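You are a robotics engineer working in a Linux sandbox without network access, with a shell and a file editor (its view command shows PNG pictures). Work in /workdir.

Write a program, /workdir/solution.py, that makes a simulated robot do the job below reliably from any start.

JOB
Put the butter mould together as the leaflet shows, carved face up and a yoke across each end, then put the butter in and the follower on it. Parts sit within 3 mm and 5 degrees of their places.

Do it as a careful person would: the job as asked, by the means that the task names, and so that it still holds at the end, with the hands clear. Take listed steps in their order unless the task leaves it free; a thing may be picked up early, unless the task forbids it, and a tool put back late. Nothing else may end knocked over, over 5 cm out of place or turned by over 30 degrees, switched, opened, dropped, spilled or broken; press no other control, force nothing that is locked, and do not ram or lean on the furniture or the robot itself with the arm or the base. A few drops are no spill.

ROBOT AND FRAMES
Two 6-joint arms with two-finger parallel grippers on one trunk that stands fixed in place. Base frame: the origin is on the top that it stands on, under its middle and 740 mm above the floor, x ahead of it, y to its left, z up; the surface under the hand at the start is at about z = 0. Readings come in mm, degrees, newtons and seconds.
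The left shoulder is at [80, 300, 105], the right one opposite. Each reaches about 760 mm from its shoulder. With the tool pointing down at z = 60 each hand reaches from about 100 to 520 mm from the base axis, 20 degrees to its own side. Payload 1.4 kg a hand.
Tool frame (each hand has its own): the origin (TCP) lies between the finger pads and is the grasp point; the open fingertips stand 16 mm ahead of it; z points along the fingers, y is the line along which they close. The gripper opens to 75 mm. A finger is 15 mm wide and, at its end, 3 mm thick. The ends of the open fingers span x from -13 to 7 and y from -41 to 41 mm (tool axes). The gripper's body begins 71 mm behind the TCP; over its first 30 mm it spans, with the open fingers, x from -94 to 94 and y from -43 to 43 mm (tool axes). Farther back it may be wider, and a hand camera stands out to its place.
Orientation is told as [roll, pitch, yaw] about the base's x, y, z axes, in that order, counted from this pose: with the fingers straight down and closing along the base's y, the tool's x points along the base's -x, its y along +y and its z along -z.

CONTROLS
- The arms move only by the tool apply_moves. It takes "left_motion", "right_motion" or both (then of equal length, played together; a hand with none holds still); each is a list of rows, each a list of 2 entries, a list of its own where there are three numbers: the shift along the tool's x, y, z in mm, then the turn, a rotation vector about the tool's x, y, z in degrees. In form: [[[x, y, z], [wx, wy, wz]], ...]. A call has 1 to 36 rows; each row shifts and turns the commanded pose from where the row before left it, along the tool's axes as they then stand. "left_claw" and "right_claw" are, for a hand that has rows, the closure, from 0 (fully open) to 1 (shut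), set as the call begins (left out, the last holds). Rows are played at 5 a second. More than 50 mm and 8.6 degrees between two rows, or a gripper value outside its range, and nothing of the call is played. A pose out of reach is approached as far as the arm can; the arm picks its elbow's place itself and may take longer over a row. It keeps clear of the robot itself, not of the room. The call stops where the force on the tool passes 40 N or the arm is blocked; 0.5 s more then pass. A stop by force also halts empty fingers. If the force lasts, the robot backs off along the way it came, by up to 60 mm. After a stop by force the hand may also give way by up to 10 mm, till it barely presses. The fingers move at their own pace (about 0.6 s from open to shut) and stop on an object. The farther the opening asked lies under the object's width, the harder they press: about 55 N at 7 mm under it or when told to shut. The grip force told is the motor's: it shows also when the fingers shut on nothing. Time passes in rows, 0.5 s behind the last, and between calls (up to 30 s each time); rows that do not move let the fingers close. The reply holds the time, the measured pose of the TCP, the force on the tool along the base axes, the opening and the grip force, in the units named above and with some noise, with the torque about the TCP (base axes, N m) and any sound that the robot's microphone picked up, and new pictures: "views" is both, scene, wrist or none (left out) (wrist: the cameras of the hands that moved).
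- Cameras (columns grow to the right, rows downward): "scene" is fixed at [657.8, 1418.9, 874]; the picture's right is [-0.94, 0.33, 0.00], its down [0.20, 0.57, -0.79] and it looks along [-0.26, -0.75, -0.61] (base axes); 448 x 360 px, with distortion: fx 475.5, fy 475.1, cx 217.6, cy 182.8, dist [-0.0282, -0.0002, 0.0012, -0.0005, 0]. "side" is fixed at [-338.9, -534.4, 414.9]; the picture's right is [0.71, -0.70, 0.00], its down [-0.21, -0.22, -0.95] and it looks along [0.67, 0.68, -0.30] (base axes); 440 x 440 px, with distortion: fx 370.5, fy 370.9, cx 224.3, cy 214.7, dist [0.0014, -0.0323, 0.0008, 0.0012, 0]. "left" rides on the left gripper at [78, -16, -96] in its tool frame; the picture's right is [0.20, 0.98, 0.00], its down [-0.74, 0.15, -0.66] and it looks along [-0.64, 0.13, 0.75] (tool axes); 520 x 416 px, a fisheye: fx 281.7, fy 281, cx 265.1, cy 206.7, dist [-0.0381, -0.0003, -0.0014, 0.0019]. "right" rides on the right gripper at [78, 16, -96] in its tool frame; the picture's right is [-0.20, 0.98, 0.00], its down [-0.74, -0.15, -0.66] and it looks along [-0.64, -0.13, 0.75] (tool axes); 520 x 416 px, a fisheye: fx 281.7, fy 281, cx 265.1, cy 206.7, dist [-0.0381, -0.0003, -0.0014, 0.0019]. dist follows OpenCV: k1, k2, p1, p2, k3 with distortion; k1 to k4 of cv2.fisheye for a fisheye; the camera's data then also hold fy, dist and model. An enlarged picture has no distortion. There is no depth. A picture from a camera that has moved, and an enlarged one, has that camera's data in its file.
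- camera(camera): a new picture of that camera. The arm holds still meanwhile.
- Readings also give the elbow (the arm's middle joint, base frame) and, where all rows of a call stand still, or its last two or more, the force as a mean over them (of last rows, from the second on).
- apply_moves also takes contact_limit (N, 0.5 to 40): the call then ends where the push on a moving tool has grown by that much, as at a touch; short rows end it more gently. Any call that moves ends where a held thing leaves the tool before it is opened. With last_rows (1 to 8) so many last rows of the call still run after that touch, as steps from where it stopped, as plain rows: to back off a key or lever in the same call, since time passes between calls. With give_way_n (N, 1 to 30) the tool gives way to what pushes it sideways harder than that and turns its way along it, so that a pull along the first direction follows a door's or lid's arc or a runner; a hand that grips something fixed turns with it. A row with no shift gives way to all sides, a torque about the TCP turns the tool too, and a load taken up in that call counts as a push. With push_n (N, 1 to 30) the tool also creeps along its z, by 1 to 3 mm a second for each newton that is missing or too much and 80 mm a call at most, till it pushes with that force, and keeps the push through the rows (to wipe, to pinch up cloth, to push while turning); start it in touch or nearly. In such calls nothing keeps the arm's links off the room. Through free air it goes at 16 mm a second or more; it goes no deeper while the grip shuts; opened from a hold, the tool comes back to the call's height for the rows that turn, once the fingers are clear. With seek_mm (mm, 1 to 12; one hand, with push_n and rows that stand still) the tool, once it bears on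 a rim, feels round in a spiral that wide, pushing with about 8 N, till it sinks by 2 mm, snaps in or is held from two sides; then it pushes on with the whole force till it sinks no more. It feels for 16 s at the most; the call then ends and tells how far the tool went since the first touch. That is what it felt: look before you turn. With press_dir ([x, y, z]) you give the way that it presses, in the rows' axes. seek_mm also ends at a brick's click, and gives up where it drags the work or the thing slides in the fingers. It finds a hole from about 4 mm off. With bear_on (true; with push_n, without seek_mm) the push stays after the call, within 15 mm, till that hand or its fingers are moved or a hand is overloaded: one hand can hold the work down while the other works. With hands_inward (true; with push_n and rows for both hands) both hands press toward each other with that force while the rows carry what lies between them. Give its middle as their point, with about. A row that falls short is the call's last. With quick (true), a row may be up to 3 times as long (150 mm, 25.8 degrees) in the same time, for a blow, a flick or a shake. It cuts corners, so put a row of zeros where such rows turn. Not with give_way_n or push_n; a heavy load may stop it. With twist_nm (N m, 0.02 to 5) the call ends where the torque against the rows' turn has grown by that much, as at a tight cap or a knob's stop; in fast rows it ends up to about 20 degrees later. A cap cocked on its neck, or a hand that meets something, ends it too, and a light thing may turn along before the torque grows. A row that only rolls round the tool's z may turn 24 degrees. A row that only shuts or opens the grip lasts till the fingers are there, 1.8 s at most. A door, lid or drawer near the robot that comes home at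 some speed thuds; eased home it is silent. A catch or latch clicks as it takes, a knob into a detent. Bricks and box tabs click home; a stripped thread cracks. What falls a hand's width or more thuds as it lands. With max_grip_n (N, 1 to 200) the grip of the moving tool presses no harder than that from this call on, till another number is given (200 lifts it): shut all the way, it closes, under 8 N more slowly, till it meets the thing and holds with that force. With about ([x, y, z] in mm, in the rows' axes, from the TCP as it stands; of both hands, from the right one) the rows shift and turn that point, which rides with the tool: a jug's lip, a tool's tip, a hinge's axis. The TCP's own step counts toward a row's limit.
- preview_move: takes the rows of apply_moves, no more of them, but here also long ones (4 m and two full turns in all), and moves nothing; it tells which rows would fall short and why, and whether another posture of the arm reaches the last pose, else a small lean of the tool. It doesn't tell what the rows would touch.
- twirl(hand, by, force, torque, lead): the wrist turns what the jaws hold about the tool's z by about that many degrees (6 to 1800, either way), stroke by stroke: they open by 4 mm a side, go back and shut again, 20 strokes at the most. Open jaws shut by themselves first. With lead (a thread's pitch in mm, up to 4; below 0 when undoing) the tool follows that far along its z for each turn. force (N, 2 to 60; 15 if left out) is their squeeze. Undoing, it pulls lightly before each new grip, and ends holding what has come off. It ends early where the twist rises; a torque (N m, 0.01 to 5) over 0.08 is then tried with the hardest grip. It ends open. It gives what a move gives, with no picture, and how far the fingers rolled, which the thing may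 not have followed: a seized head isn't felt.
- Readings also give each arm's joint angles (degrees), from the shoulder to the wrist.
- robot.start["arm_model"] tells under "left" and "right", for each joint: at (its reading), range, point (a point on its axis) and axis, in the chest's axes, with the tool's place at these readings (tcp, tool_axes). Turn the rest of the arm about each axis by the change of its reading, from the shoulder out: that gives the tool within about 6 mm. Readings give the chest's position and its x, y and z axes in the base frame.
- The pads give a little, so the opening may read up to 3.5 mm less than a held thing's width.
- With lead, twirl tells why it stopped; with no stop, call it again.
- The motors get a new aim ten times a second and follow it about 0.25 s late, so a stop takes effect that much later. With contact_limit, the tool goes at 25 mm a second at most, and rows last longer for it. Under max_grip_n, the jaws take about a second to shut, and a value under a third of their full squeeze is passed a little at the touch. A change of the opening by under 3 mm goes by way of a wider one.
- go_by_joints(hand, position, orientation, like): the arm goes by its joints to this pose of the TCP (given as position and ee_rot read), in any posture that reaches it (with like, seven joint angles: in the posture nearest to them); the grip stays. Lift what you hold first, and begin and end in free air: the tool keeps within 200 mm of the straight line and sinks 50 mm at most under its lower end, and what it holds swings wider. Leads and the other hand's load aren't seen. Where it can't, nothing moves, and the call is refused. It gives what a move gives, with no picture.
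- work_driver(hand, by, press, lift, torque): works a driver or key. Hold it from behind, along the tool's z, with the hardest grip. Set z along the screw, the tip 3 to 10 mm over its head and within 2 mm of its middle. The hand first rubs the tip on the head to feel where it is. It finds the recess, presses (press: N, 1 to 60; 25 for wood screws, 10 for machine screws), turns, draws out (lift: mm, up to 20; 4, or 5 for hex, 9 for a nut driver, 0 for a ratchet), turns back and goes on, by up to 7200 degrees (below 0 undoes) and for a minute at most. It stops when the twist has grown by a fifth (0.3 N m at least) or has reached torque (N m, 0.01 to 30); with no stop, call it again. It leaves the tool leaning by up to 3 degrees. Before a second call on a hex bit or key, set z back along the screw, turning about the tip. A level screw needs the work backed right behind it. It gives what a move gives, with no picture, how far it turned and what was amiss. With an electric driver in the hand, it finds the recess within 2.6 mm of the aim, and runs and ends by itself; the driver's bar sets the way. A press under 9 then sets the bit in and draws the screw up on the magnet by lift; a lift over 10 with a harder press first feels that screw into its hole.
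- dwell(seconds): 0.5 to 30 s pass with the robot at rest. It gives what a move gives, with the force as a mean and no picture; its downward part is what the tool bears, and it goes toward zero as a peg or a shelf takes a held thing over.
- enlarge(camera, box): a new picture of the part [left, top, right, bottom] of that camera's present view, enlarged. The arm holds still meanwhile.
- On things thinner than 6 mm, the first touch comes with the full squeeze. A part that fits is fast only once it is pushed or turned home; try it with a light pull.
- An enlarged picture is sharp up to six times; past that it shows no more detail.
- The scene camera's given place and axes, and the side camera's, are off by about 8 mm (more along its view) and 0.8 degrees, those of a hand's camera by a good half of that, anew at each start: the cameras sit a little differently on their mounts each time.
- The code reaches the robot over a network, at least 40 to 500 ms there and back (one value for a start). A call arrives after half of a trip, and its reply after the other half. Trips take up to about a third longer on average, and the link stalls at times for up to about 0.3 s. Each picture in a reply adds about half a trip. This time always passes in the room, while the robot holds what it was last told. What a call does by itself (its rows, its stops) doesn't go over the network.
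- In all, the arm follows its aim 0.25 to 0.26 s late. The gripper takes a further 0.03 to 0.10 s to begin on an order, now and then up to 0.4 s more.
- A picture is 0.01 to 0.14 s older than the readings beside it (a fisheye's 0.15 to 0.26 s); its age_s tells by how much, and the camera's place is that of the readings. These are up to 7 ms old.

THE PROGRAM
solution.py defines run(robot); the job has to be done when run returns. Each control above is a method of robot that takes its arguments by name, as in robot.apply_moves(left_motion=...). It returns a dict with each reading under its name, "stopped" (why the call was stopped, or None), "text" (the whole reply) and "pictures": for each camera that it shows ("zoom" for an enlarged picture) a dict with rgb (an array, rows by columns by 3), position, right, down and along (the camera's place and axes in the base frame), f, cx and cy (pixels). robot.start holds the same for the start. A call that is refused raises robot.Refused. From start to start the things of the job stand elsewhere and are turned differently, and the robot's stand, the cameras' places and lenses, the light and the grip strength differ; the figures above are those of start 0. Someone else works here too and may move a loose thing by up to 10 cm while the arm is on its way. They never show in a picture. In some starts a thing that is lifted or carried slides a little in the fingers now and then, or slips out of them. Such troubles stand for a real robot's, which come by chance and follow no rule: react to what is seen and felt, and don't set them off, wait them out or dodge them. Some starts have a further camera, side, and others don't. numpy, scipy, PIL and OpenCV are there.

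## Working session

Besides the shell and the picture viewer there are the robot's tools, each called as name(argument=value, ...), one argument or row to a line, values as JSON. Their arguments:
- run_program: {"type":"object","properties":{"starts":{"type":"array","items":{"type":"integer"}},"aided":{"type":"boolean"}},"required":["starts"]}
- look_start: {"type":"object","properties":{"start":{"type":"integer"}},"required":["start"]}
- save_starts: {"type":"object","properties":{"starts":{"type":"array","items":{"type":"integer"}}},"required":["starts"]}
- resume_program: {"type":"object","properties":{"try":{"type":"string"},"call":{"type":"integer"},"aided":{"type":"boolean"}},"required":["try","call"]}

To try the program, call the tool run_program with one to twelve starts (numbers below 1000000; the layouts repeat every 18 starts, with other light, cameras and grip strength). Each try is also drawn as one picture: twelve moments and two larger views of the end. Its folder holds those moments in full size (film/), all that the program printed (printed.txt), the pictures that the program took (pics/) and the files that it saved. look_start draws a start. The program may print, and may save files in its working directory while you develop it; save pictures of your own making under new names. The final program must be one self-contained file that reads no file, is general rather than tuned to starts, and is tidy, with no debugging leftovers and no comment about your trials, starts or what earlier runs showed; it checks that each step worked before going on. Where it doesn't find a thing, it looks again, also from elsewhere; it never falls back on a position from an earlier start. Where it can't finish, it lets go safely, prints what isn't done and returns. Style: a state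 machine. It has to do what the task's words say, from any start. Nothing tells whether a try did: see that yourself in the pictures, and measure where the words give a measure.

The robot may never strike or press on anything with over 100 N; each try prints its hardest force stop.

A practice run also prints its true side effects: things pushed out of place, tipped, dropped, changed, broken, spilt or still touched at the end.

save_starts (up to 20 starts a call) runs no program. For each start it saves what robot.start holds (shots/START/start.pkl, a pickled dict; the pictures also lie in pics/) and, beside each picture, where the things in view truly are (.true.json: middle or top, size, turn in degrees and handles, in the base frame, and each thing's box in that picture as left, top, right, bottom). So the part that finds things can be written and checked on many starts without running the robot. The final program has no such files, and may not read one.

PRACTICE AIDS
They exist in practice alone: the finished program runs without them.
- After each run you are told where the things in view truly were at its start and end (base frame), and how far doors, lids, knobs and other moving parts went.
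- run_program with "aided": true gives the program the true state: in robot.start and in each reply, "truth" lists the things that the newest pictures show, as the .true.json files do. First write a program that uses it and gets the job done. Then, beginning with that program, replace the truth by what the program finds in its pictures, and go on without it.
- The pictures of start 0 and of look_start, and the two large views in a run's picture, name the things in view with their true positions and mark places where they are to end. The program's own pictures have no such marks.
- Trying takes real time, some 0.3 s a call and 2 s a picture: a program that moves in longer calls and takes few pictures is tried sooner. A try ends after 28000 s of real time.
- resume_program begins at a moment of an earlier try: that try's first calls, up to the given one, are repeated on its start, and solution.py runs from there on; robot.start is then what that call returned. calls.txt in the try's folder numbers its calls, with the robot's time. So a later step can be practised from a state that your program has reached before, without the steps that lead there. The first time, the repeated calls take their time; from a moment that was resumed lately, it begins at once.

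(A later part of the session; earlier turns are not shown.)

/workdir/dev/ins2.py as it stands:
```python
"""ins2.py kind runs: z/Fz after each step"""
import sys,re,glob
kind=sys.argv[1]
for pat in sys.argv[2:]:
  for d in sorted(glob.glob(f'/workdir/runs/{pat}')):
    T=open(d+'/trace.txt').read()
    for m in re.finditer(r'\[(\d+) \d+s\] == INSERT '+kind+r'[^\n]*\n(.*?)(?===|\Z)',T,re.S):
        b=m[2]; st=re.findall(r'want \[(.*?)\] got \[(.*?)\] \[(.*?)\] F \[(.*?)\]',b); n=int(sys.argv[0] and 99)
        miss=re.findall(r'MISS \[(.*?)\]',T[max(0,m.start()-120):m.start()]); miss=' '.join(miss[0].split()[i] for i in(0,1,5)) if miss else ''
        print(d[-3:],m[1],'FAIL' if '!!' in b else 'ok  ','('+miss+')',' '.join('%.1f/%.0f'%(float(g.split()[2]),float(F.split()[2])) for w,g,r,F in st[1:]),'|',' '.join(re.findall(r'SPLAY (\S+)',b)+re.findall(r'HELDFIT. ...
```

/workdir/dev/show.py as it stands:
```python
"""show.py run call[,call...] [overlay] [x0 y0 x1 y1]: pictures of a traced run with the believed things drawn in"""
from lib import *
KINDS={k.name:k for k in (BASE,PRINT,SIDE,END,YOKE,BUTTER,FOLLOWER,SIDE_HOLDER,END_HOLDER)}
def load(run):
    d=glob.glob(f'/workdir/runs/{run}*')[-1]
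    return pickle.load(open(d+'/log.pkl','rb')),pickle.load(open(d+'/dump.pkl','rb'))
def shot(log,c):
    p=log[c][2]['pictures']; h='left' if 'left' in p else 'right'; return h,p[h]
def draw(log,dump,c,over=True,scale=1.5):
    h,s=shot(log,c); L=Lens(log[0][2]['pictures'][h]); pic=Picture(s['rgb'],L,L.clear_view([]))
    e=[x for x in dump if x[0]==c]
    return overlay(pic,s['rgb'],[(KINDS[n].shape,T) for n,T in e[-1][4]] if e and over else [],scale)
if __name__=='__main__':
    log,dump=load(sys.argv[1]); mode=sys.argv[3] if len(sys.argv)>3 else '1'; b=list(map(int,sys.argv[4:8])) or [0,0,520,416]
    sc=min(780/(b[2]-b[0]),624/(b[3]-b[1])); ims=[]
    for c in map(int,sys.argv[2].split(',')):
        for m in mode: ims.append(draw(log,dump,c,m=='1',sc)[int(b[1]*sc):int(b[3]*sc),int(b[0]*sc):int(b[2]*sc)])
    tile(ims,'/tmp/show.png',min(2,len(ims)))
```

run_program(
  starts=[310,311,312,313,314,315],
)

```text
start 310: the program ran to its end; ended at 620 s after 332 calls; force stops 0; side effects: none; picture: runs/021_start310/film.png
truly, at the start (base frame, mm): mould base middle [250.0, 319.0, 11.0], turned 119.0 degrees; carved print block middle [279.0, 751.0, 10.0], turned -35.0 degrees; side board middle [439.0, 551.0, 42.0], turned -104.0 degrees; end board middle [281.0, 40.0, 44.0], turned -75.0 degrees; dark yoke middle [379.0, 23.0, 16.0], turned 45.0 degrees; side board middle [377.0, 567.0, 42.0], turned 76.0 degrees; end board middle [266.0, 98.0, 44.0], turned -75.0 degrees; dark yoke middle [453.0, 212.0, 16.0], turned -82.0 degrees; block of cold butter middle [198.0, -92.0, 28.0], turned -124.0 degrees; follower with a knob middle [30.0, 452.0, 21.0], turned -137.0 degrees; leaflet middle [630.0, 263.0, 133.0], turned -87.0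 degrees; end board holder middle [273.0, 69.0, 11.0], turned -75.0 degrees; side board holder middle [408.0, 559.0, 11.0], turned -104.0 degrees; chives jar middle [683.0, -235.0, 55.0], turned -102.0 degrees; dairy salt jar middle [695.0, -335.0, 55.0], turned -82.0 degrees; marble slab middle [179.0, -52.0, 5.0], turned -94.0 degrees
truly, at the end (base frame, mm): mould base middle [253.0, 324.0, 11.0], turned 115.0 degrees; carved print block middle [253.0, 325.0, 25.0], turned 115.0 degrees; side board middle [226.0, 311.0, 45.0], turned 115.0 degrees; end board middle [276.0, 274.0, 58.0], turned -65.0 degrees; dark yoke middle [379.0, 23.0, 16.0], turned 45.0 degrees; side board middle [281.0, 337.0, 45.0], turned -65.0 degrees; end board middle [390.0, 424.0, 36.0], turned -38.0 degrees; dark yoke middle [453.0, 212.0, 16.0], turned -82.0 degrees; block of cold butter middle [198.0, -92.0, 28.0], turned -124.0 degrees; follower with a knob middle [30.0, 452.0, 21.0], turned -137.0 degrees; side board holder middle [408.0, 559.0, 11.0], turned -104.0 degrees
insert: the end board did not go in
carry: the end board is not in the hand as it should be
carry: the end board is not in the hand as it should be
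insert: the end board is not in the hand as it should be
carry: the end board is not in the hand as it should be
insert: the end board has missed a dado and pushes the side boards apart
insert: the end board has missed a dado and pushes the side boards apart
insert: the end board has missed a dado and pushes the side boards apart
insert: the end board has missed a dado and pushes the side boards apart
insert: the end board has missed a dado and pushes the side boards apart
insert: the end board did not go in
carry: the end board is not in the hand as it should be
carry: the end board is not in the hand as it should be
carry: the end board is not in the hand as it should be
Not in place: end board, follower, butter, yoke, yoke
real 1107 s cpu 52 s calls 333 pics 74

start 311: the program ran to its end; ended at 636 s after 370 calls; force stops 0; side effects: none; picture: runs/021_start311/film.png
truly, at the start (base frame, mm): mould base middle [339.0, -177.0, 11.0], turned -92.0 degrees; carved print block middle [221.0, 171.0, 10.0], turned 37.0 degrees; side board middle [406.0, 107.0, 42.0], turned -85.0 degrees; end board middle [163.0, -275.0, 44.0], turned -123.0 degrees; dark yoke middle [521.0, -405.0, 16.0], turned -50.0 degrees; side board middle [343.0, 101.0, 42.0], turned 95.0 degrees; end board middle [195.0, -225.0, 44.0], turned -123.0 degrees; dark yoke middle [470.0, -105.0, 16.0], turned -24.0 degrees; block of cold butter middle [146.0, -493.0, 28.0], turned 105.0 degrees; follower with a knob middle [158.0, -28.0, 21.0], turned 145.0 degrees; side board holder middle [375.0, 104.0, 11.0], turned -85.0 degrees; end board holder middle [179.0, -250.0, 11.0], turned -123.0 degrees; marble slab middle [196.0, -524.0, 5.0], turned -116.0 degrees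; leaflet middle [672.0, -37.0, 133.0], turned -96.0 degrees
truly, at the end (base frame, mm): mould base middle [338.0, -179.0, 11.0], turned -92.0 degrees; carved print block middle [338.0, -179.0, 25.0], turned 88.0 degrees; side board middle [369.0, -180.0, 45.0], turned -92.0 degrees; end board middle [340.0, -124.0, 58.0], turned -92.0 degrees; dark yoke middle [341.0, -105.0, 72.0], turned -92.0 degrees; side board middle [306.0, -177.0, 45.0], turned 88.0 degrees; end board middle [335.0, -233.0, 58.0], turned -92.0 degrees; dark yoke middle [335.0, -252.0, 72.0], turned -92.0 degrees; block of cold butter middle [336.0, -177.0, 52.0], turned -92.0 degrees; follower with a knob middle [337.0, -178.0, 91.0], turned 87.0 degrees; marble slab middle [196.0, -524.0, 5.0], turned -116.0 degrees; end board holder middle [181.0, -248.0, 11.0], turned -123.0 degrees
insert: the end board did not go in
insert: the end board did not go in
insert: the yoke did not go in
The mould is together, with the butter and the follower in it.
real 1072 s cpu 63 s calls 371 pics 84

start 312: the program ran to its end; ended at 948 s after 459 calls; force stops 0; side effects: none; picture: runs/021_start312/film.png
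truly, at the start (base frame, mm): mould base middle [263.0, 137.0, 11.0], turned 75.0 degrees; carved print block middle [300.0, 341.0, 10.0], turned -122.0 degrees; side board middle [492.0, 395.0, 42.0], turned -102.0 degrees; end board middle [275.0, -93.0, 44.0], turned -99.0 degrees; dark yoke middle [426.0, -67.0, 16.0], turned 90.0 degrees; side board middle [430.0, 408.0, 42.0], turned 78.0 degrees; end board middle [285.0, -33.0, 44.0], turned -99.0 degrees; dark yoke middle [463.0, 151.0, 16.0], turned -159.0 degrees; block of cold butter middle [158.0, -91.0, 18.0], turned -169.0 degrees; follower with a knob middle [133.0, 478.0, 21.0], turned -80.0 degrees; side board holder middle [461.0, 401.0, 11.0], turned -102.0 degrees; marble slab middle [315.0, -195.0, 5.0], turned -90.0 degrees; end board holder middle [280.0, -63.0, 11.0], turned -99.0 degrees; leaflet middle [650.0, 106.0, 133.0], turned -91.0 degrees; chives jar middle [733.0, -385.0, 55.0], turned -102.0 degrees; dairy salt jar middle [745.0, -485.0, 55.0], turned -82.0 degrees
truly, at the end (base frame, mm): mould base middle [261.0, 135.0, 11.0], turned 76.0 degrees; carved print block middle [261.0, 135.0, 25.0], turned 76.0 degrees; side board middle [231.0, 144.0, 45.0], turned 76.0 degrees; end board middle [247.0, 83.0, 58.0], turned -104.0 degrees; dark yoke middle [280.0, 208.0, 72.0], turned 76.0 degrees; side board middle [291.0, 128.0, 45.0], turned -104.0 degrees; end board middle [274.0, 189.0, 58.0], turned -104.0 degrees; dark yoke middle [243.0, 64.0, 72.0], turned -104.0 degrees; block of cold butter middle [262.0, 137.0, 52.0], turned 76.0 degrees; follower with a knob middle [260.0, 137.0, 91.0], turned 76.0 degrees; side board holder middle [462.0, 401.0, 11.0], turned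 -102.0 degrees
insert: the end board did not go in
insert: the end board did not go in
insert: the end board did not go in
carry: the end board is not in the hand as it should be
carry: the end board is not in the hand as it should be
insert: the yoke is not in its seat yet
insert: the yoke is not in its seat yet
insert: the butter is not in the hand as it should be
carry: the butter is not in the hand as it should be
carry: the butter is not in the hand as it should be
carry: the butter is not in the hand as it should be
insert: the butter is not in the hand as it should be
insert: the butter is not in the hand as it should be
carry: the butter is not in the hand as it should be
carry: the butter is not in the hand as it should be
insert: the butter is not in the hand as it should be
carry: the butter is not in the hand as it should be
The mould is together, with the butter and the follower in it.
real 1692 s cpu 102 s calls 460 pics 121

start 313: the program ran to its end; ended at 945 s after 636 calls; force stops 2, the hardest at 58 N; side effects: none; picture: runs/021_start313/film.png
truly, at the start (base frame, mm): mould base middle [303.0, 178.0, 11.0], turned 164.0 degrees; carved print block middle [266.0, 432.0, 10.0], turned 140.0 degrees; side board middle [482.0, 452.0, 42.0], turned -69.0 degrees; end board middle [378.0, -73.0, 44.0], turned -70.0 degrees; dark yoke middle [462.0, -8.0, 16.0], turned 22.0 degrees; side board middle [422.0, 428.0, 42.0], turned 111.0 degrees; end board middle [357.0, -16.0, 44.0], turned -70.0 degrees; dark yoke middle [459.0, 147.0, 16.0], turned 5.0 degrees; block of cold butter middle [268.0, -186.0, 27.0], turned -66.0 degrees; follower with a knob middle [83.0, 431.0, 21.0], turned -180.0 degrees; side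 board holder middle [452.0, 440.0, 11.0], turned -69.0 degrees; marble slab middle [214.0, -232.0, 5.0], turned -89.0 degrees; end board holder middle [367.0, -44.0, 11.0], turned -70.0 degrees; leaflet middle [668.0, 106.0, 133.0], turned -100.0 degrees; chives jar middle [733.0, -385.0, 55.0], turned -102.0 degrees; dairy salt jar middle [745.0, -485.0, 55.0], turned -82.0 degrees
truly, at the end (base frame, mm): mould base middle [302.0, 178.0, 11.0], turned 164.0 degrees; carved print block middle [301.0, 178.0, 25.0], turned 164.0 degrees; side board middle [294.0, 148.0, 45.0], turned 164.0 degrees; end board middle [249.0, 193.0, 58.0], turned 164.0 degrees; dark yoke middle [373.0, 158.0, 72.0], turned -16.0 degrees; side board middle [311.0, 207.0, 45.0], turned -16.0 degrees; end board middle [355.0, 163.0, 58.0], turned 164.0 degrees; dark yoke middle [231.0, 198.0, 72.0], turned -16.0 degrees; block of cold butter middle [300.0, 179.0, 52.0], turned -16.0 degrees; follower with a knob middle [303.0, 178.0, 91.0], turned -16.0 degrees; side board holder middle [453.0, 440.0, 11.0], turned -69.0 degrees; marble slab middle [214.0, -232.0, 5.0], turned -89.0 degrees
insert: the end board did not go in
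insert: the end board did not go in
insert: the end board has missed a dado and pushes the side boards apart
insert: the end board has missed a dado and pushes the side boards apart
insert: the end board has missed a dado and pushes the side boards apart
insert: the end board has missed a dado and pushes the side boards apart
insert: the yoke is not in its seat yet
grip: the left arm was stopped: left hand out of reach, approached as far as the arm can
grip: the left arm was stopped: stopped in row 6 (left hand): the force on the tool passed its limit at 44 N (the readings are from after the stop) (hand on the robot's body); the commanded pose is now the measured one
grip: the left arm was stopped: stopped in row 4 (left hand): the force on the tool passed its limit at 58 N (the readings are from after the stop) (hand on the robot's body); the commanded pose is now the measured one
The mould is together, with the butter and the follower in it.
real 1718 s cpu 77 s calls 637 pics 104

start 314: the program ran to its end; ended at 680 s after 339 calls; force stops 0; side effects: none; picture: runs/021_start314/film.png
truly, at the start (base frame, mm): mould base middle [282.0, 4.0, 11.0], turned -74.0 degrees; carved print block middle [156.0, 183.0, 10.0], turned -179.0 degrees; side board middle [372.0, 260.0, 42.0], turned -90.0 degrees; end board middle [257.0, -244.0, 44.0], turned -77.0 degrees; dark yoke middle [446.0, -188.0, 16.0], turned -16.0 degrees; side board middle [308.0, 260.0, 42.0], turned 90.0 degrees; end board middle [243.0, -185.0, 44.0], turned -77.0 degrees; dark yoke middle [435.0, -28.0, 16.0], turned 26.0 degrees; block of cold butter middle [379.0, -265.0, 18.0], turned 84.0 degrees; follower with a knob middle [463.0, 229.0, 21.0],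 turned 12.0 degrees; side board holder middle [340.0, 260.0, 11.0], turned -90.0 degrees; marble slab middle [265.0, -345.0, 5.0], turned -90.0 degrees; end board holder middle [250.0, -215.0, 11.0], turned -77.0 degrees; leaflet middle [599.0, -36.0, 133.0], turned -91.0 degrees; chives jar middle [683.0, -535.0, 55.0], turned -102.0 degrees
truly, at the end (base frame, mm): mould base middle [283.0, 5.0, 11.0], turned -74.0 degrees; carved print block middle [283.0, 6.0, 25.0], turned 106.0 degrees; side board middle [313.0, 14.0, 45.0], turned -74.0 degrees; end board middle [298.0, -47.0, 58.0], turned -74.0 degrees; dark yoke middle [303.0, -65.0, 72.0], turned -74.0 degrees; side board middle [253.0, -3.0, 45.0], turned 106.0 degrees; end board middle [268.0, 58.0, 58.0], turned -74.0 degrees; dark yoke middle [263.0, 77.0, 72.0], turned 106.0 degrees; block of cold butter middle [281.0, 7.0, 52.0], turned -74.0 degrees; follower with a knob middle [282.0, 6.0, 91.0], turned -74.0 degrees; marble slab middle [265.0, -345.0, 5.0], turned -90.0 degrees; side board holder middle [341.0, 260.0, 11.0], turned -90.0 degrees; end board holder middle [250.0, -214.0, 11.0], turned -77.0 degrees
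insert: the end board did not go in
insert: the end board did not go in
insert: the end board did not go in
The mould is together, with the butter and the follower in it.
real 1155 s cpu 67 s calls 340 pics 85

start 315: the program ran to its end; ended at 930 s after 538 calls; force stops 0; side effects: none; picture: runs/021_start315/film.png
truly, at the start (base frame, mm): mould base middle [341.0, -61.0, 11.0], turned 149.0 degrees; carved print block middle [119.0, -116.0, 10.0], turned 85.0 degrees; side board middle [449.0, 237.0, 42.0], turned -80.0 degrees; end board middle [237.0, -277.0, 44.0], turned -90.0 degrees; dark yoke middle [403.0, -303.0, 16.0], turned 64.0 degrees; side board middle [386.0, 226.0, 42.0], turned 100.0 degrees; end board middle [237.0, -217.0, 44.0], turned -90.0 degrees; dark yoke middle [334.0, -233.0, 16.0], turned -90.0 degrees; block of cold butter middle [238.0, -461.0, 24.0], turned -123.0 degrees; follower with a knob middle [53.0, 120.0, 21.0], turned -83.0 degrees; side board holder middle [418.0, 231.0, 11.0], turned -80.0 degrees; end board holder middle [237.0, -247.0, 11.0], turned -90.0 degrees; marble slab middle [201.0, -396.0, 5.0], turned -77.0 degrees; leaflet middle [622.0, 73.0, 133.0], turned -83.0 degrees; chives jar middle [683.0, -585.0, 55.0], turned -102.0 degrees
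truly, at the end (base frame, mm): mould base middle [338.0, -58.0, 11.0], turned 148.0 degrees; side board middle [355.0, -32.0, 45.0], turned -32.0 degrees; end board middle [291.0, -30.0, 58.0], turned -31.0 degrees; dark yoke middle [275.0, -20.0, 72.0], turned 148.0 degrees; side board middle [322.0, -85.0, 45.0], turned 148.0 degrees; end board middle [386.0, -87.0, 58.0], turned -32.0 degrees; dark yoke middle [401.0, -97.0, 72.0], turned -32.0 degrees; block of cold butter middle [339.0, -59.0, 52.0], turned 148.0 degrees; follower with a knob middle [338.0, -58.0, 91.0], turned 149.0 degrees; marble slab middle [201.0, -396.0, 5.0], turned -77.0 degrees; end board holder middle [237.0, -247.0, 11.0], turned -90.0 degrees
insert: the end board did not go in
insert: the end board did not go in
insert: the end board did not go in
insert: the end board has missed a dado and pushes the side boards apart
insert: the yoke is not in its seat yet
insert: the butter is not in the hand as it should be
insert: the butter is not in the hand as it should be
carry: the butter is not in the hand as it should be
insert: the follower did not go in
insert: the left arm cannot reach that far
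insert: the follower did not go in
insert: the left arm was stopped: left hand out of reach, approached as far as the arm can
The mould is together, with the butter and the follower in it.
real 1608 s cpu 91 s calls 539 pics 116
```

```bash
cd /workdir; python3 dev/ins2.py 'end board' '021*' | cut -c1-260; for s in 310 311 312 313 314 315; do grep -h SPLAY runs/021_start$s/trace.txt | sed "s/^/$s /" | cut -c1-150; done
```

```text
310 94 ok   (-2.3 0. -3.1) 52.9/1 53.0/-0 52.3/0 55.0/8 55.4/6 55.3/4 55.3/2 55.8/0 55.9/1 56.0/7 55.7/5 53.5/3 46.8/2 40.0/2 33.3/3 25.9/3 18.4/2 11.0/3 4.2/3 -0.1/14 0.2/10 | 0.2 m1.8
310 137 FAIL (1.6 0. 3.3) 54.7/9 54.8/11 54.8/10 54.8/12 55.1/7 54.9/8 55.1/2 54.8/1 54.7/2 55.2/2 55.1/5 53.5/17 50.4/19 50.4/14 49.0/17 43.3/15 35.7/8 34.8/14 30.8/25 | 
310 166 FAIL ()  | 
310 181 FAIL () 55.4/14 54.4/15 54.4/11 54.7/12 54.9/8 54.9/8 54.3/0 54.2/-1 52.5/1 52.5/1 52.6/2 51.4/0 43.2/0 33.3/0 25.0/-0 | 3.9
310 201 FAIL () 56.7/17 55.3/16 55.3/15 55.5/13 55.6/13 55.6/13 55.5/9 54.0/1 53.8/-1 54.8/-1 52.9/-0 51.2/1 41.8/0 33.4/0 25.3/0 | 8.0
310 221 FAIL () 52.8/-0 54.0/-1 53.1/-0 53.1/-1 54.9/8 54.8/1 55.0/-0 55.5/1 55.3/4 54.7/6 54.6/5 52.9/13 48.6/11 42.3/11 36.0/10 28.7/10 | 7.3
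310 242 FAIL () 54.2/0 53.9/0 54.6/0 53.8/0 54.1/1 54.1/1 52.8/-0 53.5/2 53.6/-1 52.0/-0 43.9/0 36.7/9 30.4/11 28.5/-1 28.8/1 | 6.6
310 263 FAIL () 53.5/-0 53.4/1 53.4/0 53.5/-1 53.4/-1 54.5/-2 53.7/-1 54.9/-1 55.8/1 53.2/0 46.2/0 39.8/-0 34.3/1 28.7/9 28.6/2 26.5/1 | 6.6
310 298 FAIL () 58.0/19 57.6/19 58.4/16 58.6/17 61.8/23 62.2/24 63.0/21 63.0/20 63.0/21 63.1/20 62.0/25 62.0/26 62.1/25 60.7/28 59.5/18 59.1/6 57.1/14 55.8/3 54.9/12 | 
311 104 FAIL (2. 0. 5.7) 54.4/0 54.1/-0 54.1/0 53.9/1 55.0/4 55.0/7 54.9/3 55.2/4 54.8/-0 55.2/-1 55.2/7 55.5/4 55.5/4 55.0/17 53.5/23 54.4/11 52.3/18 53.1/10 52.0/17 | 
311 127 ok   () 55.3/7 55.2/9 55.3/2 55.5/2 54.3/0 53.2/0 52.4/1 52.6/1 50.6/0 42.1/-0 34.9/0 25.8/-0 17.0/1 10.6/0 2.7/1 -0.4/15 -0.2/11 | 1.4 m0.7
311 169 FAIL (-3. 0. -5.1) 53.7/4 53.8/5 54.2/4 54.6/5 54.6/0 54.7/5 55.0/4 55.1/3 54.2/3 54.4/5 53.4/10 51.6/19 51.7/7 50.9/11 51.6/9 51.2/12 | 
311 189 ok   () 53.3/0 54.4/-2 54.0/3 55.5/6 55.2/3 55.7/5 55.8/4 54.5/1 53.2/-1 53.1/-0 53.4/-2 50.3/1 41.2/1 32.4/0 24.5/0 15.3/0 10.5/-0 3.2/1 -0.3/15 0.1/10 | 1.3 m1.0
312 94 ok   (2.6 0. -4.) 54.1/2 54.1/-0 53.6/0 53.6/4 54.2/-1 54.6/-1 54.4/0 54.8/1 53.9/8 46.8/1 40.2/2 33.7/3 26.5/4 20.9/5 13.8/5 5.9/5 -0.7/5 -0.5/4 | -0.3 m2.7
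312 125 FAIL (2.3 0. -5.4) 53.7/0 53.7/-0 54.0/-1 54.2/0 54.4/1 54.5/0 54.6/-1 54.8/-1 54.9/5 54.7/2 54.1/11 51.3/17 52.0/8 50.8/11 51.3/7 50.2/10 | 
312 145 FAIL () 54.2/1 54.4/-0 53.7/1 53.6/0 53.5/-0 53.6/1 53.7/-2 53.8/-0 53.5/-2 52.5/10 47.7/12 46.2/2 46.4/8 41.6/10 40.4/-0 39.8/9 | 
312 165 FAIL () 53.9/1 52.4/0 53.1/-0 53.2/-0 53.3/-2 53.5/-2 52.8/-1 53.1/-1 52.9/1 53.9/-2 53.2/0 51.2/0 45.1/7 39.9/10 40.2/2 37.7/9 37.4/1 35.6/6 30.3/9 | 
312 208 ok   () 53.0/1 52.8/1 53.3/-0 52.4/1 52.5/-1 53.8/-1 53.5/-0 53.7/-1 53.3/-2 53.0/2 51.2/1 41.1/1 32.8/2 24.4/1 16.0/1 9.2/0 2.9/1 -0.5/15 -0.3/8 | 0.3 m1.3
313 96 FAIL (1.7 0. 3.2) 53.9/0 52.7/0 55.4/-1 54.9/2 54.9/1 55.1/2 55.5/2 55.2/3 55.3/6 55.0/4 55.1/4 54.7/8 52.9/18 54.4/5 53.2/12 54.0/7 53.1/10 | 
313 117 ok   () 54.0/0 53.3/-1 53.6/-2 52.2/1 52.7/-1 53.4/-0 53.8/1 54.1/-1 54.1/0 53.9/-1 50.8/0 41.3/1 31.4/-1 24.4/1 18.4/1 11.1/-0 3.8/1 -0.4/9 -0.2/5 | 0.7 m1.1
313 152 FAIL (-2.8 0. -3.5) 51.9/2 51.6/2 51.7/0 51.8/-1 55.0/-0 55.5/3 55.8/2 55.5/-1 55.0/-1 54.9/1 54.3/7 53.2/8 55.0/1 53.3/8 54.8/4 53.1/11 | 
313 172 FAIL () 55.3/3 53.4/1 52.3/1 54.8/-2 54.8/-1 54.7/1 54.7/-1 54.4/-0 54.4/3 54.8/3 53.1/-2 53.9/-2 51.7/1 48.5/0 40.0/0 30.9/-0 23.6/-0 | 4.5
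313 194 FAIL () 51.2/2 52.2/-1 50.7/1 54.2/0 55.1/3 55.4/4 55.3/3 52.9/0 55.3/-1 50.2/1 53.8/-1 51.6/-0 52.8/-1 48.5/0 40.3/1 29.5/1 22.9/0 | 3.7
313 216 FAIL () 54.4/2 55.1/1 55.0/2 55.2/-1 53.0/2 55.2/-1 55.2/2 55.2/1 55.2/2 54.5/-0 55.0/-0 54.8/5 54.0/3 53.3/6 53.9/2 51.5/3 50.5/7 49.4/1 38.8/1 36.2/2 28.3/1 | 6.4
313 242 FAIL () 53.8/1 53.8/3 54.3/2 54.0/2 53.8/-2 53.8/-2 53.8/-0 52.6/1 55.2/0 53.5/0 50.9/0 40.8/1 32.1/1 23.8/1 | 7.1
313 272 ok   () 54.7/1 52.9/-1 54.1/-1 53.3/-0 53.6/0 54.3/1 54.1/-1 54.4/1 54.3/-2 50.8/-1 42.2/1 33.0/0 24.6/0 18.4/1 9.4/-1 3.0/0 -1.0/11 -0.9/9 | 1.0 m1.0
314 100 FAIL (-2.8 0. -4.7) 53.3/0 53.2/-1 52.8/2 52.4/2 55.6/6 55.6/8 55.8/7 55.9/6 55.9/5 55.7/6 55.4/3 55.4/8 55.4/6 54.5/10 54.1/13 55.5/8 54.4/12 55.5/6 53.7/14 | 
314 123 ok   () 53.4/0 53.9/-1 52.1/1 52.8/-1 54.9/7 55.2/6 53.5/1 53.7/1 53.3/0 53.7/1 53.9/-2 48.5/-0 39.1/1 33.3/1 25.4/1 17.8/0 10.1/-0 4.1/0 -0.0/15 0.5/8 | 0.3 m1.6
314 157 FAIL (2.9 0. 5.8) 52.2/0 53.4/0 53.3/0 53.4/0 54.7/-2 54.4/2 54.6/1 54.9/1 55.2/0 55.5/1 54.8/-1 53.9/7 53.0/10 53.6/6 52.5/8 53.4/7 52.6/8 | 
314 178 FAIL () 52.0/0 53.5/-1 53.6/2 53.5/2 54.1/4 54.0/-0 52.4/1 54.4/1 55.1/2 55.2/4 55.1/5 53.9/10 54.5/4 54.2/10 54.4/5 53.9/10 | 
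314 198 ok   () 54.0/2 54.2/3 54.6/-2 54.8/1 54.6/-2 54.8/4 54.4/-0 54.4/-1 54.5/-1 54.7/-2 54.9/4 55.1/-0 55.1/4 54.6/7 53.4/11 51.7/-0 46.0/0 39.6/1 34.0/1 25.1/0 17.5/0 11.3/1 3.7/0 -0.2/8 0.1/6 | 3.4 m2.6
315 122 FAIL (-2.8 0. -2.6) 57.4/11 57.3/12 57.4/7 57.3/8 57.6/5 57.6/2 57.6/6 57.4/7 57.6/6 57.6/6 57.6/6 56.5/16 55.7/20 57.3/11 56.2/16 57.7/8 55.8/17 | 
315 143 ok   () 52.6/2 53.1/-1 53.2/-1 53.5/-1 54.8/8 54.8/5 54.7/7 54.7/5 54.9/6 55.0/4 53.7/-1 52.1/2 50.5/1 43.3/1 34.1/-0 26.7/0 18.3/0 10.7/-1 4.6/0 0.9/14 2.1/7 | 0.9 m2.2
315 185 FAIL (1.3 0. -3.) 54.9/6 54.9/8 54.9/5 55.1/6 54.7/3 54.9/2 54.9/1 55.0/5 54.9/-0 55.2/3 55.4/5 55.5/5 55.1/11 50.6/13 51.4/12 50.6/7 51.2/10 50.7/9 | 
315 207 FAIL () 53.4/2 52.9/2 53.3/-2 54.0/-2 54.1/-1 52.9/1 52.9/1 52.9/0 52.5/5 48.4/11 48.6/8 46.5/12 46.5/8 45.7/6 38.2/9 | 
315 226 FAIL () 53.8/0 53.9/0 53.0/0 53.6/3 53.6/-2 53.0/-0 54.3/-2 53.7/1 53.4/-2 49.9/-0 40.4/0 31.6/1 23.9/1 | 4.8
315 244 ok   () 54.1/-0 53.9/-1 52.9/1 53.9/-1 55.0/5 55.1/1 54.7/0 53.3/0 53.7/-1 53.6/-0 52.8/-1 52.1/2 43.9/-0 33.5/-0 25.1/0 17.8/0 10.3/1 4.7/2 -0.5/4 -0.4/3 | 0.0
310 [113 241s]   SPLAY 0.2 q0.86 [ 0.5 -0.2 -0.3 -0.1  0.1 -0.2] q0.91 [ 0.8 -0.2 -0.3 -0.1 -0.1  0.1]
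310 [199 385s]   SPLAY 3.9 q0.84 [-0.1  0.1 -0.8 -0.   0.1  0. ] q0.83 [ 0.3 -0.8 -0.5 -3.9 -0.2  0.3]
310 [219 416s]   SPLAY 8.0 q0.82 [-0.1  0.1 -1.  -3.1  0.   0. ] q0.81 [-0.6 -0.4 -0.8 -4.9 -0.2  0.3]
310 [240 448s]   SPLAY 7.3 q0.79 [ 0.5 -0.2 -0.7 -1.1 -0.1  0.2] q0.79 [-0.6 -0.4 -0.4 -6.2  0.   0.4]
310 [260 482s]   SPLAY 6.6 q0.84 [-0.1 -0.  -0.6 -1.5 -0.2 -0.2] q0.84 [-0.4  0.5 -0.3 -5.1  0.1 -0. ]
310 [282 518s]   SPLAY 6.6 q0.80 [ 0.2 -0.1 -0.7 -1.7 -0.3 -0.3] q0.82 [-0.7  0.5 -0.5 -4.9  0.1 -0. ]
311 [142 286s]   SPLAY 1.4 q0.90 [ 0.7 -0.6 -0.1 -1.5  0.  -0.1] q0.89 [-0.3  0.6 -0.1  0.1 -0.1  0.1]
311 [207 378s]   SPLAY 1.3 q0.93 [-0.7 -0.5 -0.4 -0.5  0.  -0. ] q0.88 [-0.1 -0.1 -0.4 -0.8  0.1  0.2]
312 [110 242s]   SPLAY -0.3 q0.89 [ 0.4  0.6 -0.8  0.5 -0.  -0.1] q0.91 [ 0.7 -0.5  0.2 -0.1  0.3  0.3]
312 [225 497s]   SPLAY 0.3 q0.87 [-0.4  0.1 -0.3  0.1  0.  -0.1] q0.89 [ 0.6 -0.2 -0.2 -0.5 -0.  -0.1]
313 [134 296s]   SPLAY 0.7 q0.76 [-0.1  0.1  0.  -0.1 -0.1 -0.3] q0.85 [ 0.6 -0.5 -0.1 -0.5 -0.1  0. ]
313 [192 410s]   SPLAY 4.5 q0.94 [ 0.  -0.2 -0.5  0.2 -0.   0.3] q0.89 [-0.3 -0.3 -0.4 -4.7  0.  -0. ]
313 [214 443s]   SPLAY 3.7 q0.95 [-0.2 -0.2 -0.6  0.2  0.1  0.3] q0.88 [ 0.2 -0.5 -0.5 -3.9  0.  -0.1]
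313 [240 490s]   SPLAY 6.4 q0.95 [ 0.3  0.1 -0.5 -1.5 -0.1  0.2] q0.90 [ 0.7 -0.6 -0.6 -4.9  0.2 -0.1]
313 [259 521s]   SPLAY 7.1 q0.89 [ 0.3  0.1 -0.3 -4.7 -0.2 -0.1] q0.87 [ 0.3 -0.6 -0.6 -2.4  0.2  0. ]
313 [288 583s]   SPLAY 1.0 q0.89 [-0.4 -0.   0.2 -1.1  0.  -0. ] q0.87 [ 0.2  0.1 -0.4  0.1 -0.   0.3]
314 [141 291s]   SPLAY 0.3 q0.88 [ 0.1 -0.1 -0.  -0.4  0.1 -0.1] q0.85 [-0.   0.1 -0.3  0.2 -0.1  0. ]
314 [221 439s]   SPLAY 3.4 q0.89 [-0.4 -0.5 -0.2 -4.2 -0.1  0. ] q0.82 [ 0.3  0.3 -0.3  0.9 -0.   0.3]
315 [162 285s]   SPLAY 0.9 q0.86 [ 0.  -0.1 -0.5 -0.1  0.1 -0.2] q0.82 [-0.3 -0.2 -0.8 -0.8  0.1 -0.1]
315 [242 409s]   SPLAY 4.8 q0.78 [ 0.8 -0.7  0.8 -4.3 -0.3  0.1] q0.80 [-0.2  0.1 -0.2 -0.5  0.2  0.4]
315 [262 438s]   SPLAY 0.0 q0.38 [-0.2 -0.7  0.4 -4.8 -0.1  0.3] q0.40 [ 0.   0.5 -0.1  0.2  0.   0.2]
```

```bash
cd /workdir/dev; timeout 100 python3 show.py 021_start313 172,192,194,214 0 120 40 420 280; sed -n '/^\[152 /,/^\[216 /p' ../runs/021_start313/trace.txt | cut -c1-150
```

```text
[152 343s]   track base True s1.2 q0.81 [-0.3  0.6  1.4 -0.5 -0.2 -0. ]
[152 343s]   track end board True s0.6 q0.91 [ 0.4 -0.4 -0.4 -0.5 -0.3  0.2]
[152 343s]   MISS [-2.8  0.   0.   0.   0.  -3.5]
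[152 343s] == INSERT end board
[153 345s]   track base True s2.2 q0.83 [ 1.7  0.1 -0.3 -0.1  0.2  0.1]
[153 345s]   track end board True s0.4 q0.87 [ 0.5 -0.   0.  -0.  -0.3  0.1]
[154 350s]    settle want [-2.  -2.5 66. ] got [-2.9 -1.7 66.8] [ 9.9  5.  -0.5] F [ 2.8 -0.  -1.2]
[155 351s]    glide want [-2.  -2.5 53.5] got [-1.9 -4.2 51.9] [10.   4.9 -0.6] F [-2.5  0.6  2.1]
[156 353s]    glide want [ 0.9 -1.1 53.5] got [ 1.2 -1.5 51.6] [10.1  5.1 -0.3] F [-3.1 -0.8  1.7]
[157 354s]    glide want [ 0.8 -2.  53.5] got [ 0.7 -3.8 51.7] [10.1  5.1 -0.6] F [-1.1  0.3  0. ]
[158 354s]    glide want [ 1.  -0.8 53.5] got [ 0.7 -1.5 51.8] [10.2  5.1 -0.4] F [-0.2 -0.3 -0.6]
[159 356s]    glide want [ 1.2 -1.7 53.5] got [-2.6 -4.7 55. ] [10.3  1.  -0.3] F [ 2.3  0.5 -0.5]
[160 357s]    glide want [ 3.6  0.1 53.5] got [-1.3 -1.6 55.5] [10.4  1.2 -0.1] F [-2.9 -0.   3. ]
[161 359s]    glide want [ 5.   3.9 53.5] got [-0.1 -0.4 55.8] [10.8  1.1 -0.1] F [-2.8 -0.5  1.7]
[162 360s]    glide want [ 5.4  5.7 53.5] got [-0.1  1.6 55.5] [11.1  1.2 -0. ] F [ 1.2 -0.6 -0.8]
[163 362s]    glide want [ 5.4  5.7 53.5] got [ 1.6  0.3 55. ] [ 0.9  0.7 -0.3] F [ 2.9  0.  -0.9]
[164 363s]    glide want [ 4.4  7.  53.5] got [ 1.2  2.4 54.9] [ 0.8  0.7 -0.1] F [ 3.9 -2.4  1. ]
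[165 364s]    glide want [ 4.4  6.  51.5] got [-2.4  0.5 54.3] [ 0.7  1.7 -0.3] F [-0.5 -0.2  6.7]
[166 365s]    glide want [ 2.9  2.2 47.9] got [-4.5 -1.2 53.2] [ 0.4  1.9 -0.2] F [ 4.  -0.2  7.7]
[167 371s]    glide want [ 1.1 -0.7 51.7] got [-4.9  0.3 55. ] [-0.1  1.5 -0.5] F [2.8 0.4 1.2]
[168 372s]    glide want [-0.  -0.  47.9] got [-8.9  0.7 53.3] [0.  2.2 0.1] F [3.1 0.7 8.1]
[169 377s]    glide want [ 1.4 -1.  51.9] got [-8.9  1.6 54.8] [-0.3  1.9 -0.4] F [-3.4  0.9  4.2]
[170 378s]    glide want [-0.  -0.  47.9] got [-9.6  1.9 53.1] [-0.3  2.   0.2] F [ 1.5 -0.2 11. ]
[170 378s] !! Setback the end board did not go in
[170 378s] == RECOVER end board
[171 380s]    glide want [-12.9   3.   66. ] got [-16.7   3.7  65.6] [-0.2  2.3 -3. ] F [ 2.6  0.1 -1.1]
[171 380s] == CARRY end board
[172 382s]   track base True s0.9 q0.88 [ 1.5 -0.4 -0.4 -0.2 -0.1  0.3]
[172 382s]   track end board True s0.8 q0.89 [ 0.2  0.1 -0.5 -0.2 -1.1  0.2]
[172 382s] == INSERT end board
[173 384s]   track base True s1.2 q0.88 [ 0.1 -1.2  0.3 -0.1  0.1 -0. ]
[173 384s]   track end board True s0.5 q0.91 [ 0.1  0.1 -0.5 -0.1 -0.9  0.1]
[174 388s]    settle want [-2.  -2.5 66. ] got [-0.6 -1.3 63.6] [10.   4.5  0.2] F [-2.3  1.2  0.4]
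[175 389s]    glide want [-2.  -2.5 53.5] got [-2.8 -4.3 55.3] [10.1  5.4  0.7] F [-1.   0.7  3.2]
[176 391s]    glide want [ 1.6 -1.  53.5] got [-0.8  0.8 53.4] [10.2  5.4  0.3] F [-2.9  0.5  0.6]
[177 392s]    glide want [ 3.  -3.7 53.5] got [ 2.6 -2.7 52.3] [9.9 5.2 0.7] F [-3.6  3.1  0.9]
[178 393s]    glide want [ 1.7 -3.4 53.5] got [-1.6 -2.4 54.8] [9.7 5.6 0.9] F [ 2.7 -0.7 -1.5]
[179 395s]    glide want [ 3.8 -3.4 53.5] got [-1.  -3.8 54.8] [9.6 0.8 0.4] F [ 2.9 -0.7 -0.6]
[180 396s]    glide want [ 4.8 -2.2 53.5] got [ 1.9 -1.8 54.7] [9.7 0.6 0.2] F [-3.6  0.9  1.2]
[181 398s]    glide want [ 3.7  1.8 53.5] got [ 1.   2.7 54.7] [ 9.8  0.6 -0.1] F [ 2.8 -1.9 -1.2]
[182 398s]    glide want [ 3.3  1.2 53.5] got [ 0.1  0.9 54.4] [9.8 0.7 0.1] F [-0.1 -0.1 -0.5]
[183 399s]    glide want [ 3.5  2.2 53.5] got [ 0.2  2.9 54.4] [ 9.9  0.8 -0. ] F [-3.2  1.6  3.3]
[184 400s]    glide want [ 3.8  1.4 53.5] got [ 0.1  0.2 54.8] [10.   0.8  0.3] F [-2.6  0.1  2.7]
[185 402s]    glide want [ 4.   3.  53.5] got [ 2.5  0.8 53.1] [0.3 0.2 0.4] F [ 0.2 -0.4 -1.5]
[186 404s]    glide want [ 2.4  4.1 53.5] got [-0.2  3.6 53.9] [0.2 0.4 0.2] F [ 2.3 -0.5 -1.5]
[187 404s]    glide want [ 3.   2.9 53.5] got [ 2.   0.9 51.7] [0.2 0.  0.5] F [-2.7  0.8  0.8]
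[188 405s]    glide want [ 1.8  3.  51.5] got [ 3.3  1.1 48.5] [ 0.1 -0.3  0.4] F [-0.8 -0.4  0.4]
[189 407s]    glide want [-0.5  1.  40.9] got [ 1.4 -0.  40. ] [ 0.1 -0.4  0.4] F [ 0.5 -0.4  0. ]
[190 408s]    glide want [-0.8  0.6 33.5] got [ 0.8 -0.  30.9] [-0.2 -0.3  0.1] F [-1.4 -0.2 -0.1]
[191 410s]    glide want [-0.4  0.3 26. ] got [ 1.7  0.2 23.6] [-0.2 -0.1  0.1] F [-3.6  0.4 -0.2]
[192 410s]   track base True s1.0 q0.71 [ 0.4  1.1  0.6  0.4 -0.1  0.1] q0.74 [ 0.3  0.9  0.6  0.3 -0.1  0.2]
[192 410s]   track end board True s0.4 q0.85 [-0.4  0.1 -0.2 -0.1 -0.4  0. ]
[192 410s]   SPLAY 4.5 q0.94 [ 0.  -0.2 -0.5  0.2 -0.   0.3] q0.89 [-0.3 -0.3 -0.4 -4.7  0.  -0. ]
[192 410s] !! Setback the end board has missed a dado and pushes the side boards apart
[192 410s] == RECOVER end board
[193 413s]    glide want [ 1.1  0.6 66.5] got [-2.9  1.4 67.4] [-0.4  0.5 -0. ] F [ 4.1 -0.7 -1.2]
[193 413s] == CARRY end board
[194 415s]   track base True s1.9 q0.86 [-3.5 -0.3 -0.2  0.1  0.1  0. ]
[194 415s]   track end board True s0.5 q0.91 [ 0.2  0.1 -0.6  0.1 -0.6 -0.1]
[194 415s] == INSERT end board
[195 417s]   track base True s0.9 q0.81 [-0.4  0.6 -0.4  0.2 -0.  -0. ]
[195 417s]   track end board True s0.2 q0.89 [ 0.3  0.  -0.1  0.  -0.3 -0. ]
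[196 421s]    settle want [-2.  -2.5 66. ] got [ 0.8 -2.  68.2] [10.   4.4  0.4] F [ 1.6 -0.8  0.7]
[197 423s]    glide want [-2.  -2.5 53.5] got [-5.4 -3.4 51.2] [9.9 5.6 0.4] F [ 3.2 -0.   2. ]
[198 425s]    glide want [ 3.7 -1.8 53.5] got [ 2.5 -0.  52.2] [10.2  5.3  0.7] F [-4.5  0.2 -1.4]
[199 426s]    glide want [ 2.5 -3.7 53.5] got [-0.8 -5.  50.7] [10.   5.6  0.2] F [2.8 0.4 1.2]
[200 427s]    glide want [ 3.9 -1.8 53.5] got [ 5.4 -1.4 54.2] [10.2  4.7  0.6] F [-0.9 -0.2  0.4]
[201 429s]    glide want [ 0.4 -2.6 53.5] got [ 1.9 -3.7 55.1] [10.2 -0.5 -0.2] F [2.6 0.1 3.1]
[202 430s]    glide want [-0.8 -1.7 53.5] got [ 1.9 -0.5 55.4] [10.1 -0.6  0.1] F [ 3.  -0.5  4.1]
[203 431s]    glide want [-2.   1.3 53.5] got [ 1.3  2.6 55.3] [10.3 -0.7  0.1] F [ 3.1 -0.9  3. ]
[204 432s]    glide want [-2.7  0.9 53.5] got [-0.5  1.  52.9] [10.3 -0.4 -0.1] F [ 2.8 -0.1  0.5]
[205 433s]    glide want [-1.8  1.7 53.5] got [ 2.3  1.8 55.3] [10.4 -0.6 -0. ] F [-2.8  0.8 -1.2]
[206 434s]    glide want [-3.3  1.9 53.5] got [-3.5  1.3 50.2] [10.5  0.3 -0.1] F [3.6 0.2 1.3]
[207 436s]    glide want [-0.   2.3 53.5] got [ 1.4  0.4 53.8] [ 0.5 -0.3 -0.2] F [-2.5  0.4 -0.7]
[208 437s]    glide want [-0.7  3.5 53.5] got [-0.8  4.7 51.6] [0.1 0.3 0.3] F [ 2.4 -0.9 -0.4]
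[209 438s]    glide want [ 0.3  1.5 53.5] got [ 0.6  0.9 52.8] [-0.  -0.  -0.1] F [-2.8  0.3 -0.8]
[210 439s]    glide want [ 0.2  1.3 51.5] got [-2.7  0.7 48.5] [-0.4  0.6 -0. ] F [1.6 0.7 0.5]
[211 440s]    glide want [ 1.1  0.3 41.2] got [-0.7  0.8 40.3] [-0.5  0.4  0. ] F [ 0.8 -0.3  0.6]
[212 442s]    glide want [ 0.8 -0.2 33.6] got [-1.9  1.7 29.5] [-0.4  0.6  0.1] F [ 2.1 -0.2  1.2]
[213 443s]    glide want [ 1.2 -0.7 26. ] got [-0.9  1.2 22.9] [-0.4  0.4  0.1] F [ 2.2 -0.1  0.1]
[214 443s]   track base True s1.4 q0.75 [ 1.6  0.3  0.   0.1  0.  -0.1] q0.69 [ 1.5  0.3  0.1 -0.1  0.1 -0.3]
[214 443s]   track end board True s0.5 q0.87 [-0.4  0.  -0.1 -0.1 -0.4  0.1]
[214 443s]   SPLAY 3.7 q0.95 [-0.2 -0.2 -0.6  0.2  0.1  0.3] q0.88 [ 0.2 -0.5 -0.5 -3.9  0.  -0.1]
[214 443s] !! Setback the end board has missed a dado and pushes the side boards apart
[214 443s] == RECOVER end board
[215 446s]    glide want [-0.6 -0.3 66.3] got [ 0.3 -0.8 65.6] [-0.2  0.6  0.1] F [-4.1  1.3 -2.2]
[215 446s] == CARRY end board
[216 448s]   track base True s0.7 q0.89 [-0.3 -1.   0.2  0.1  0.1 -0.1]
```

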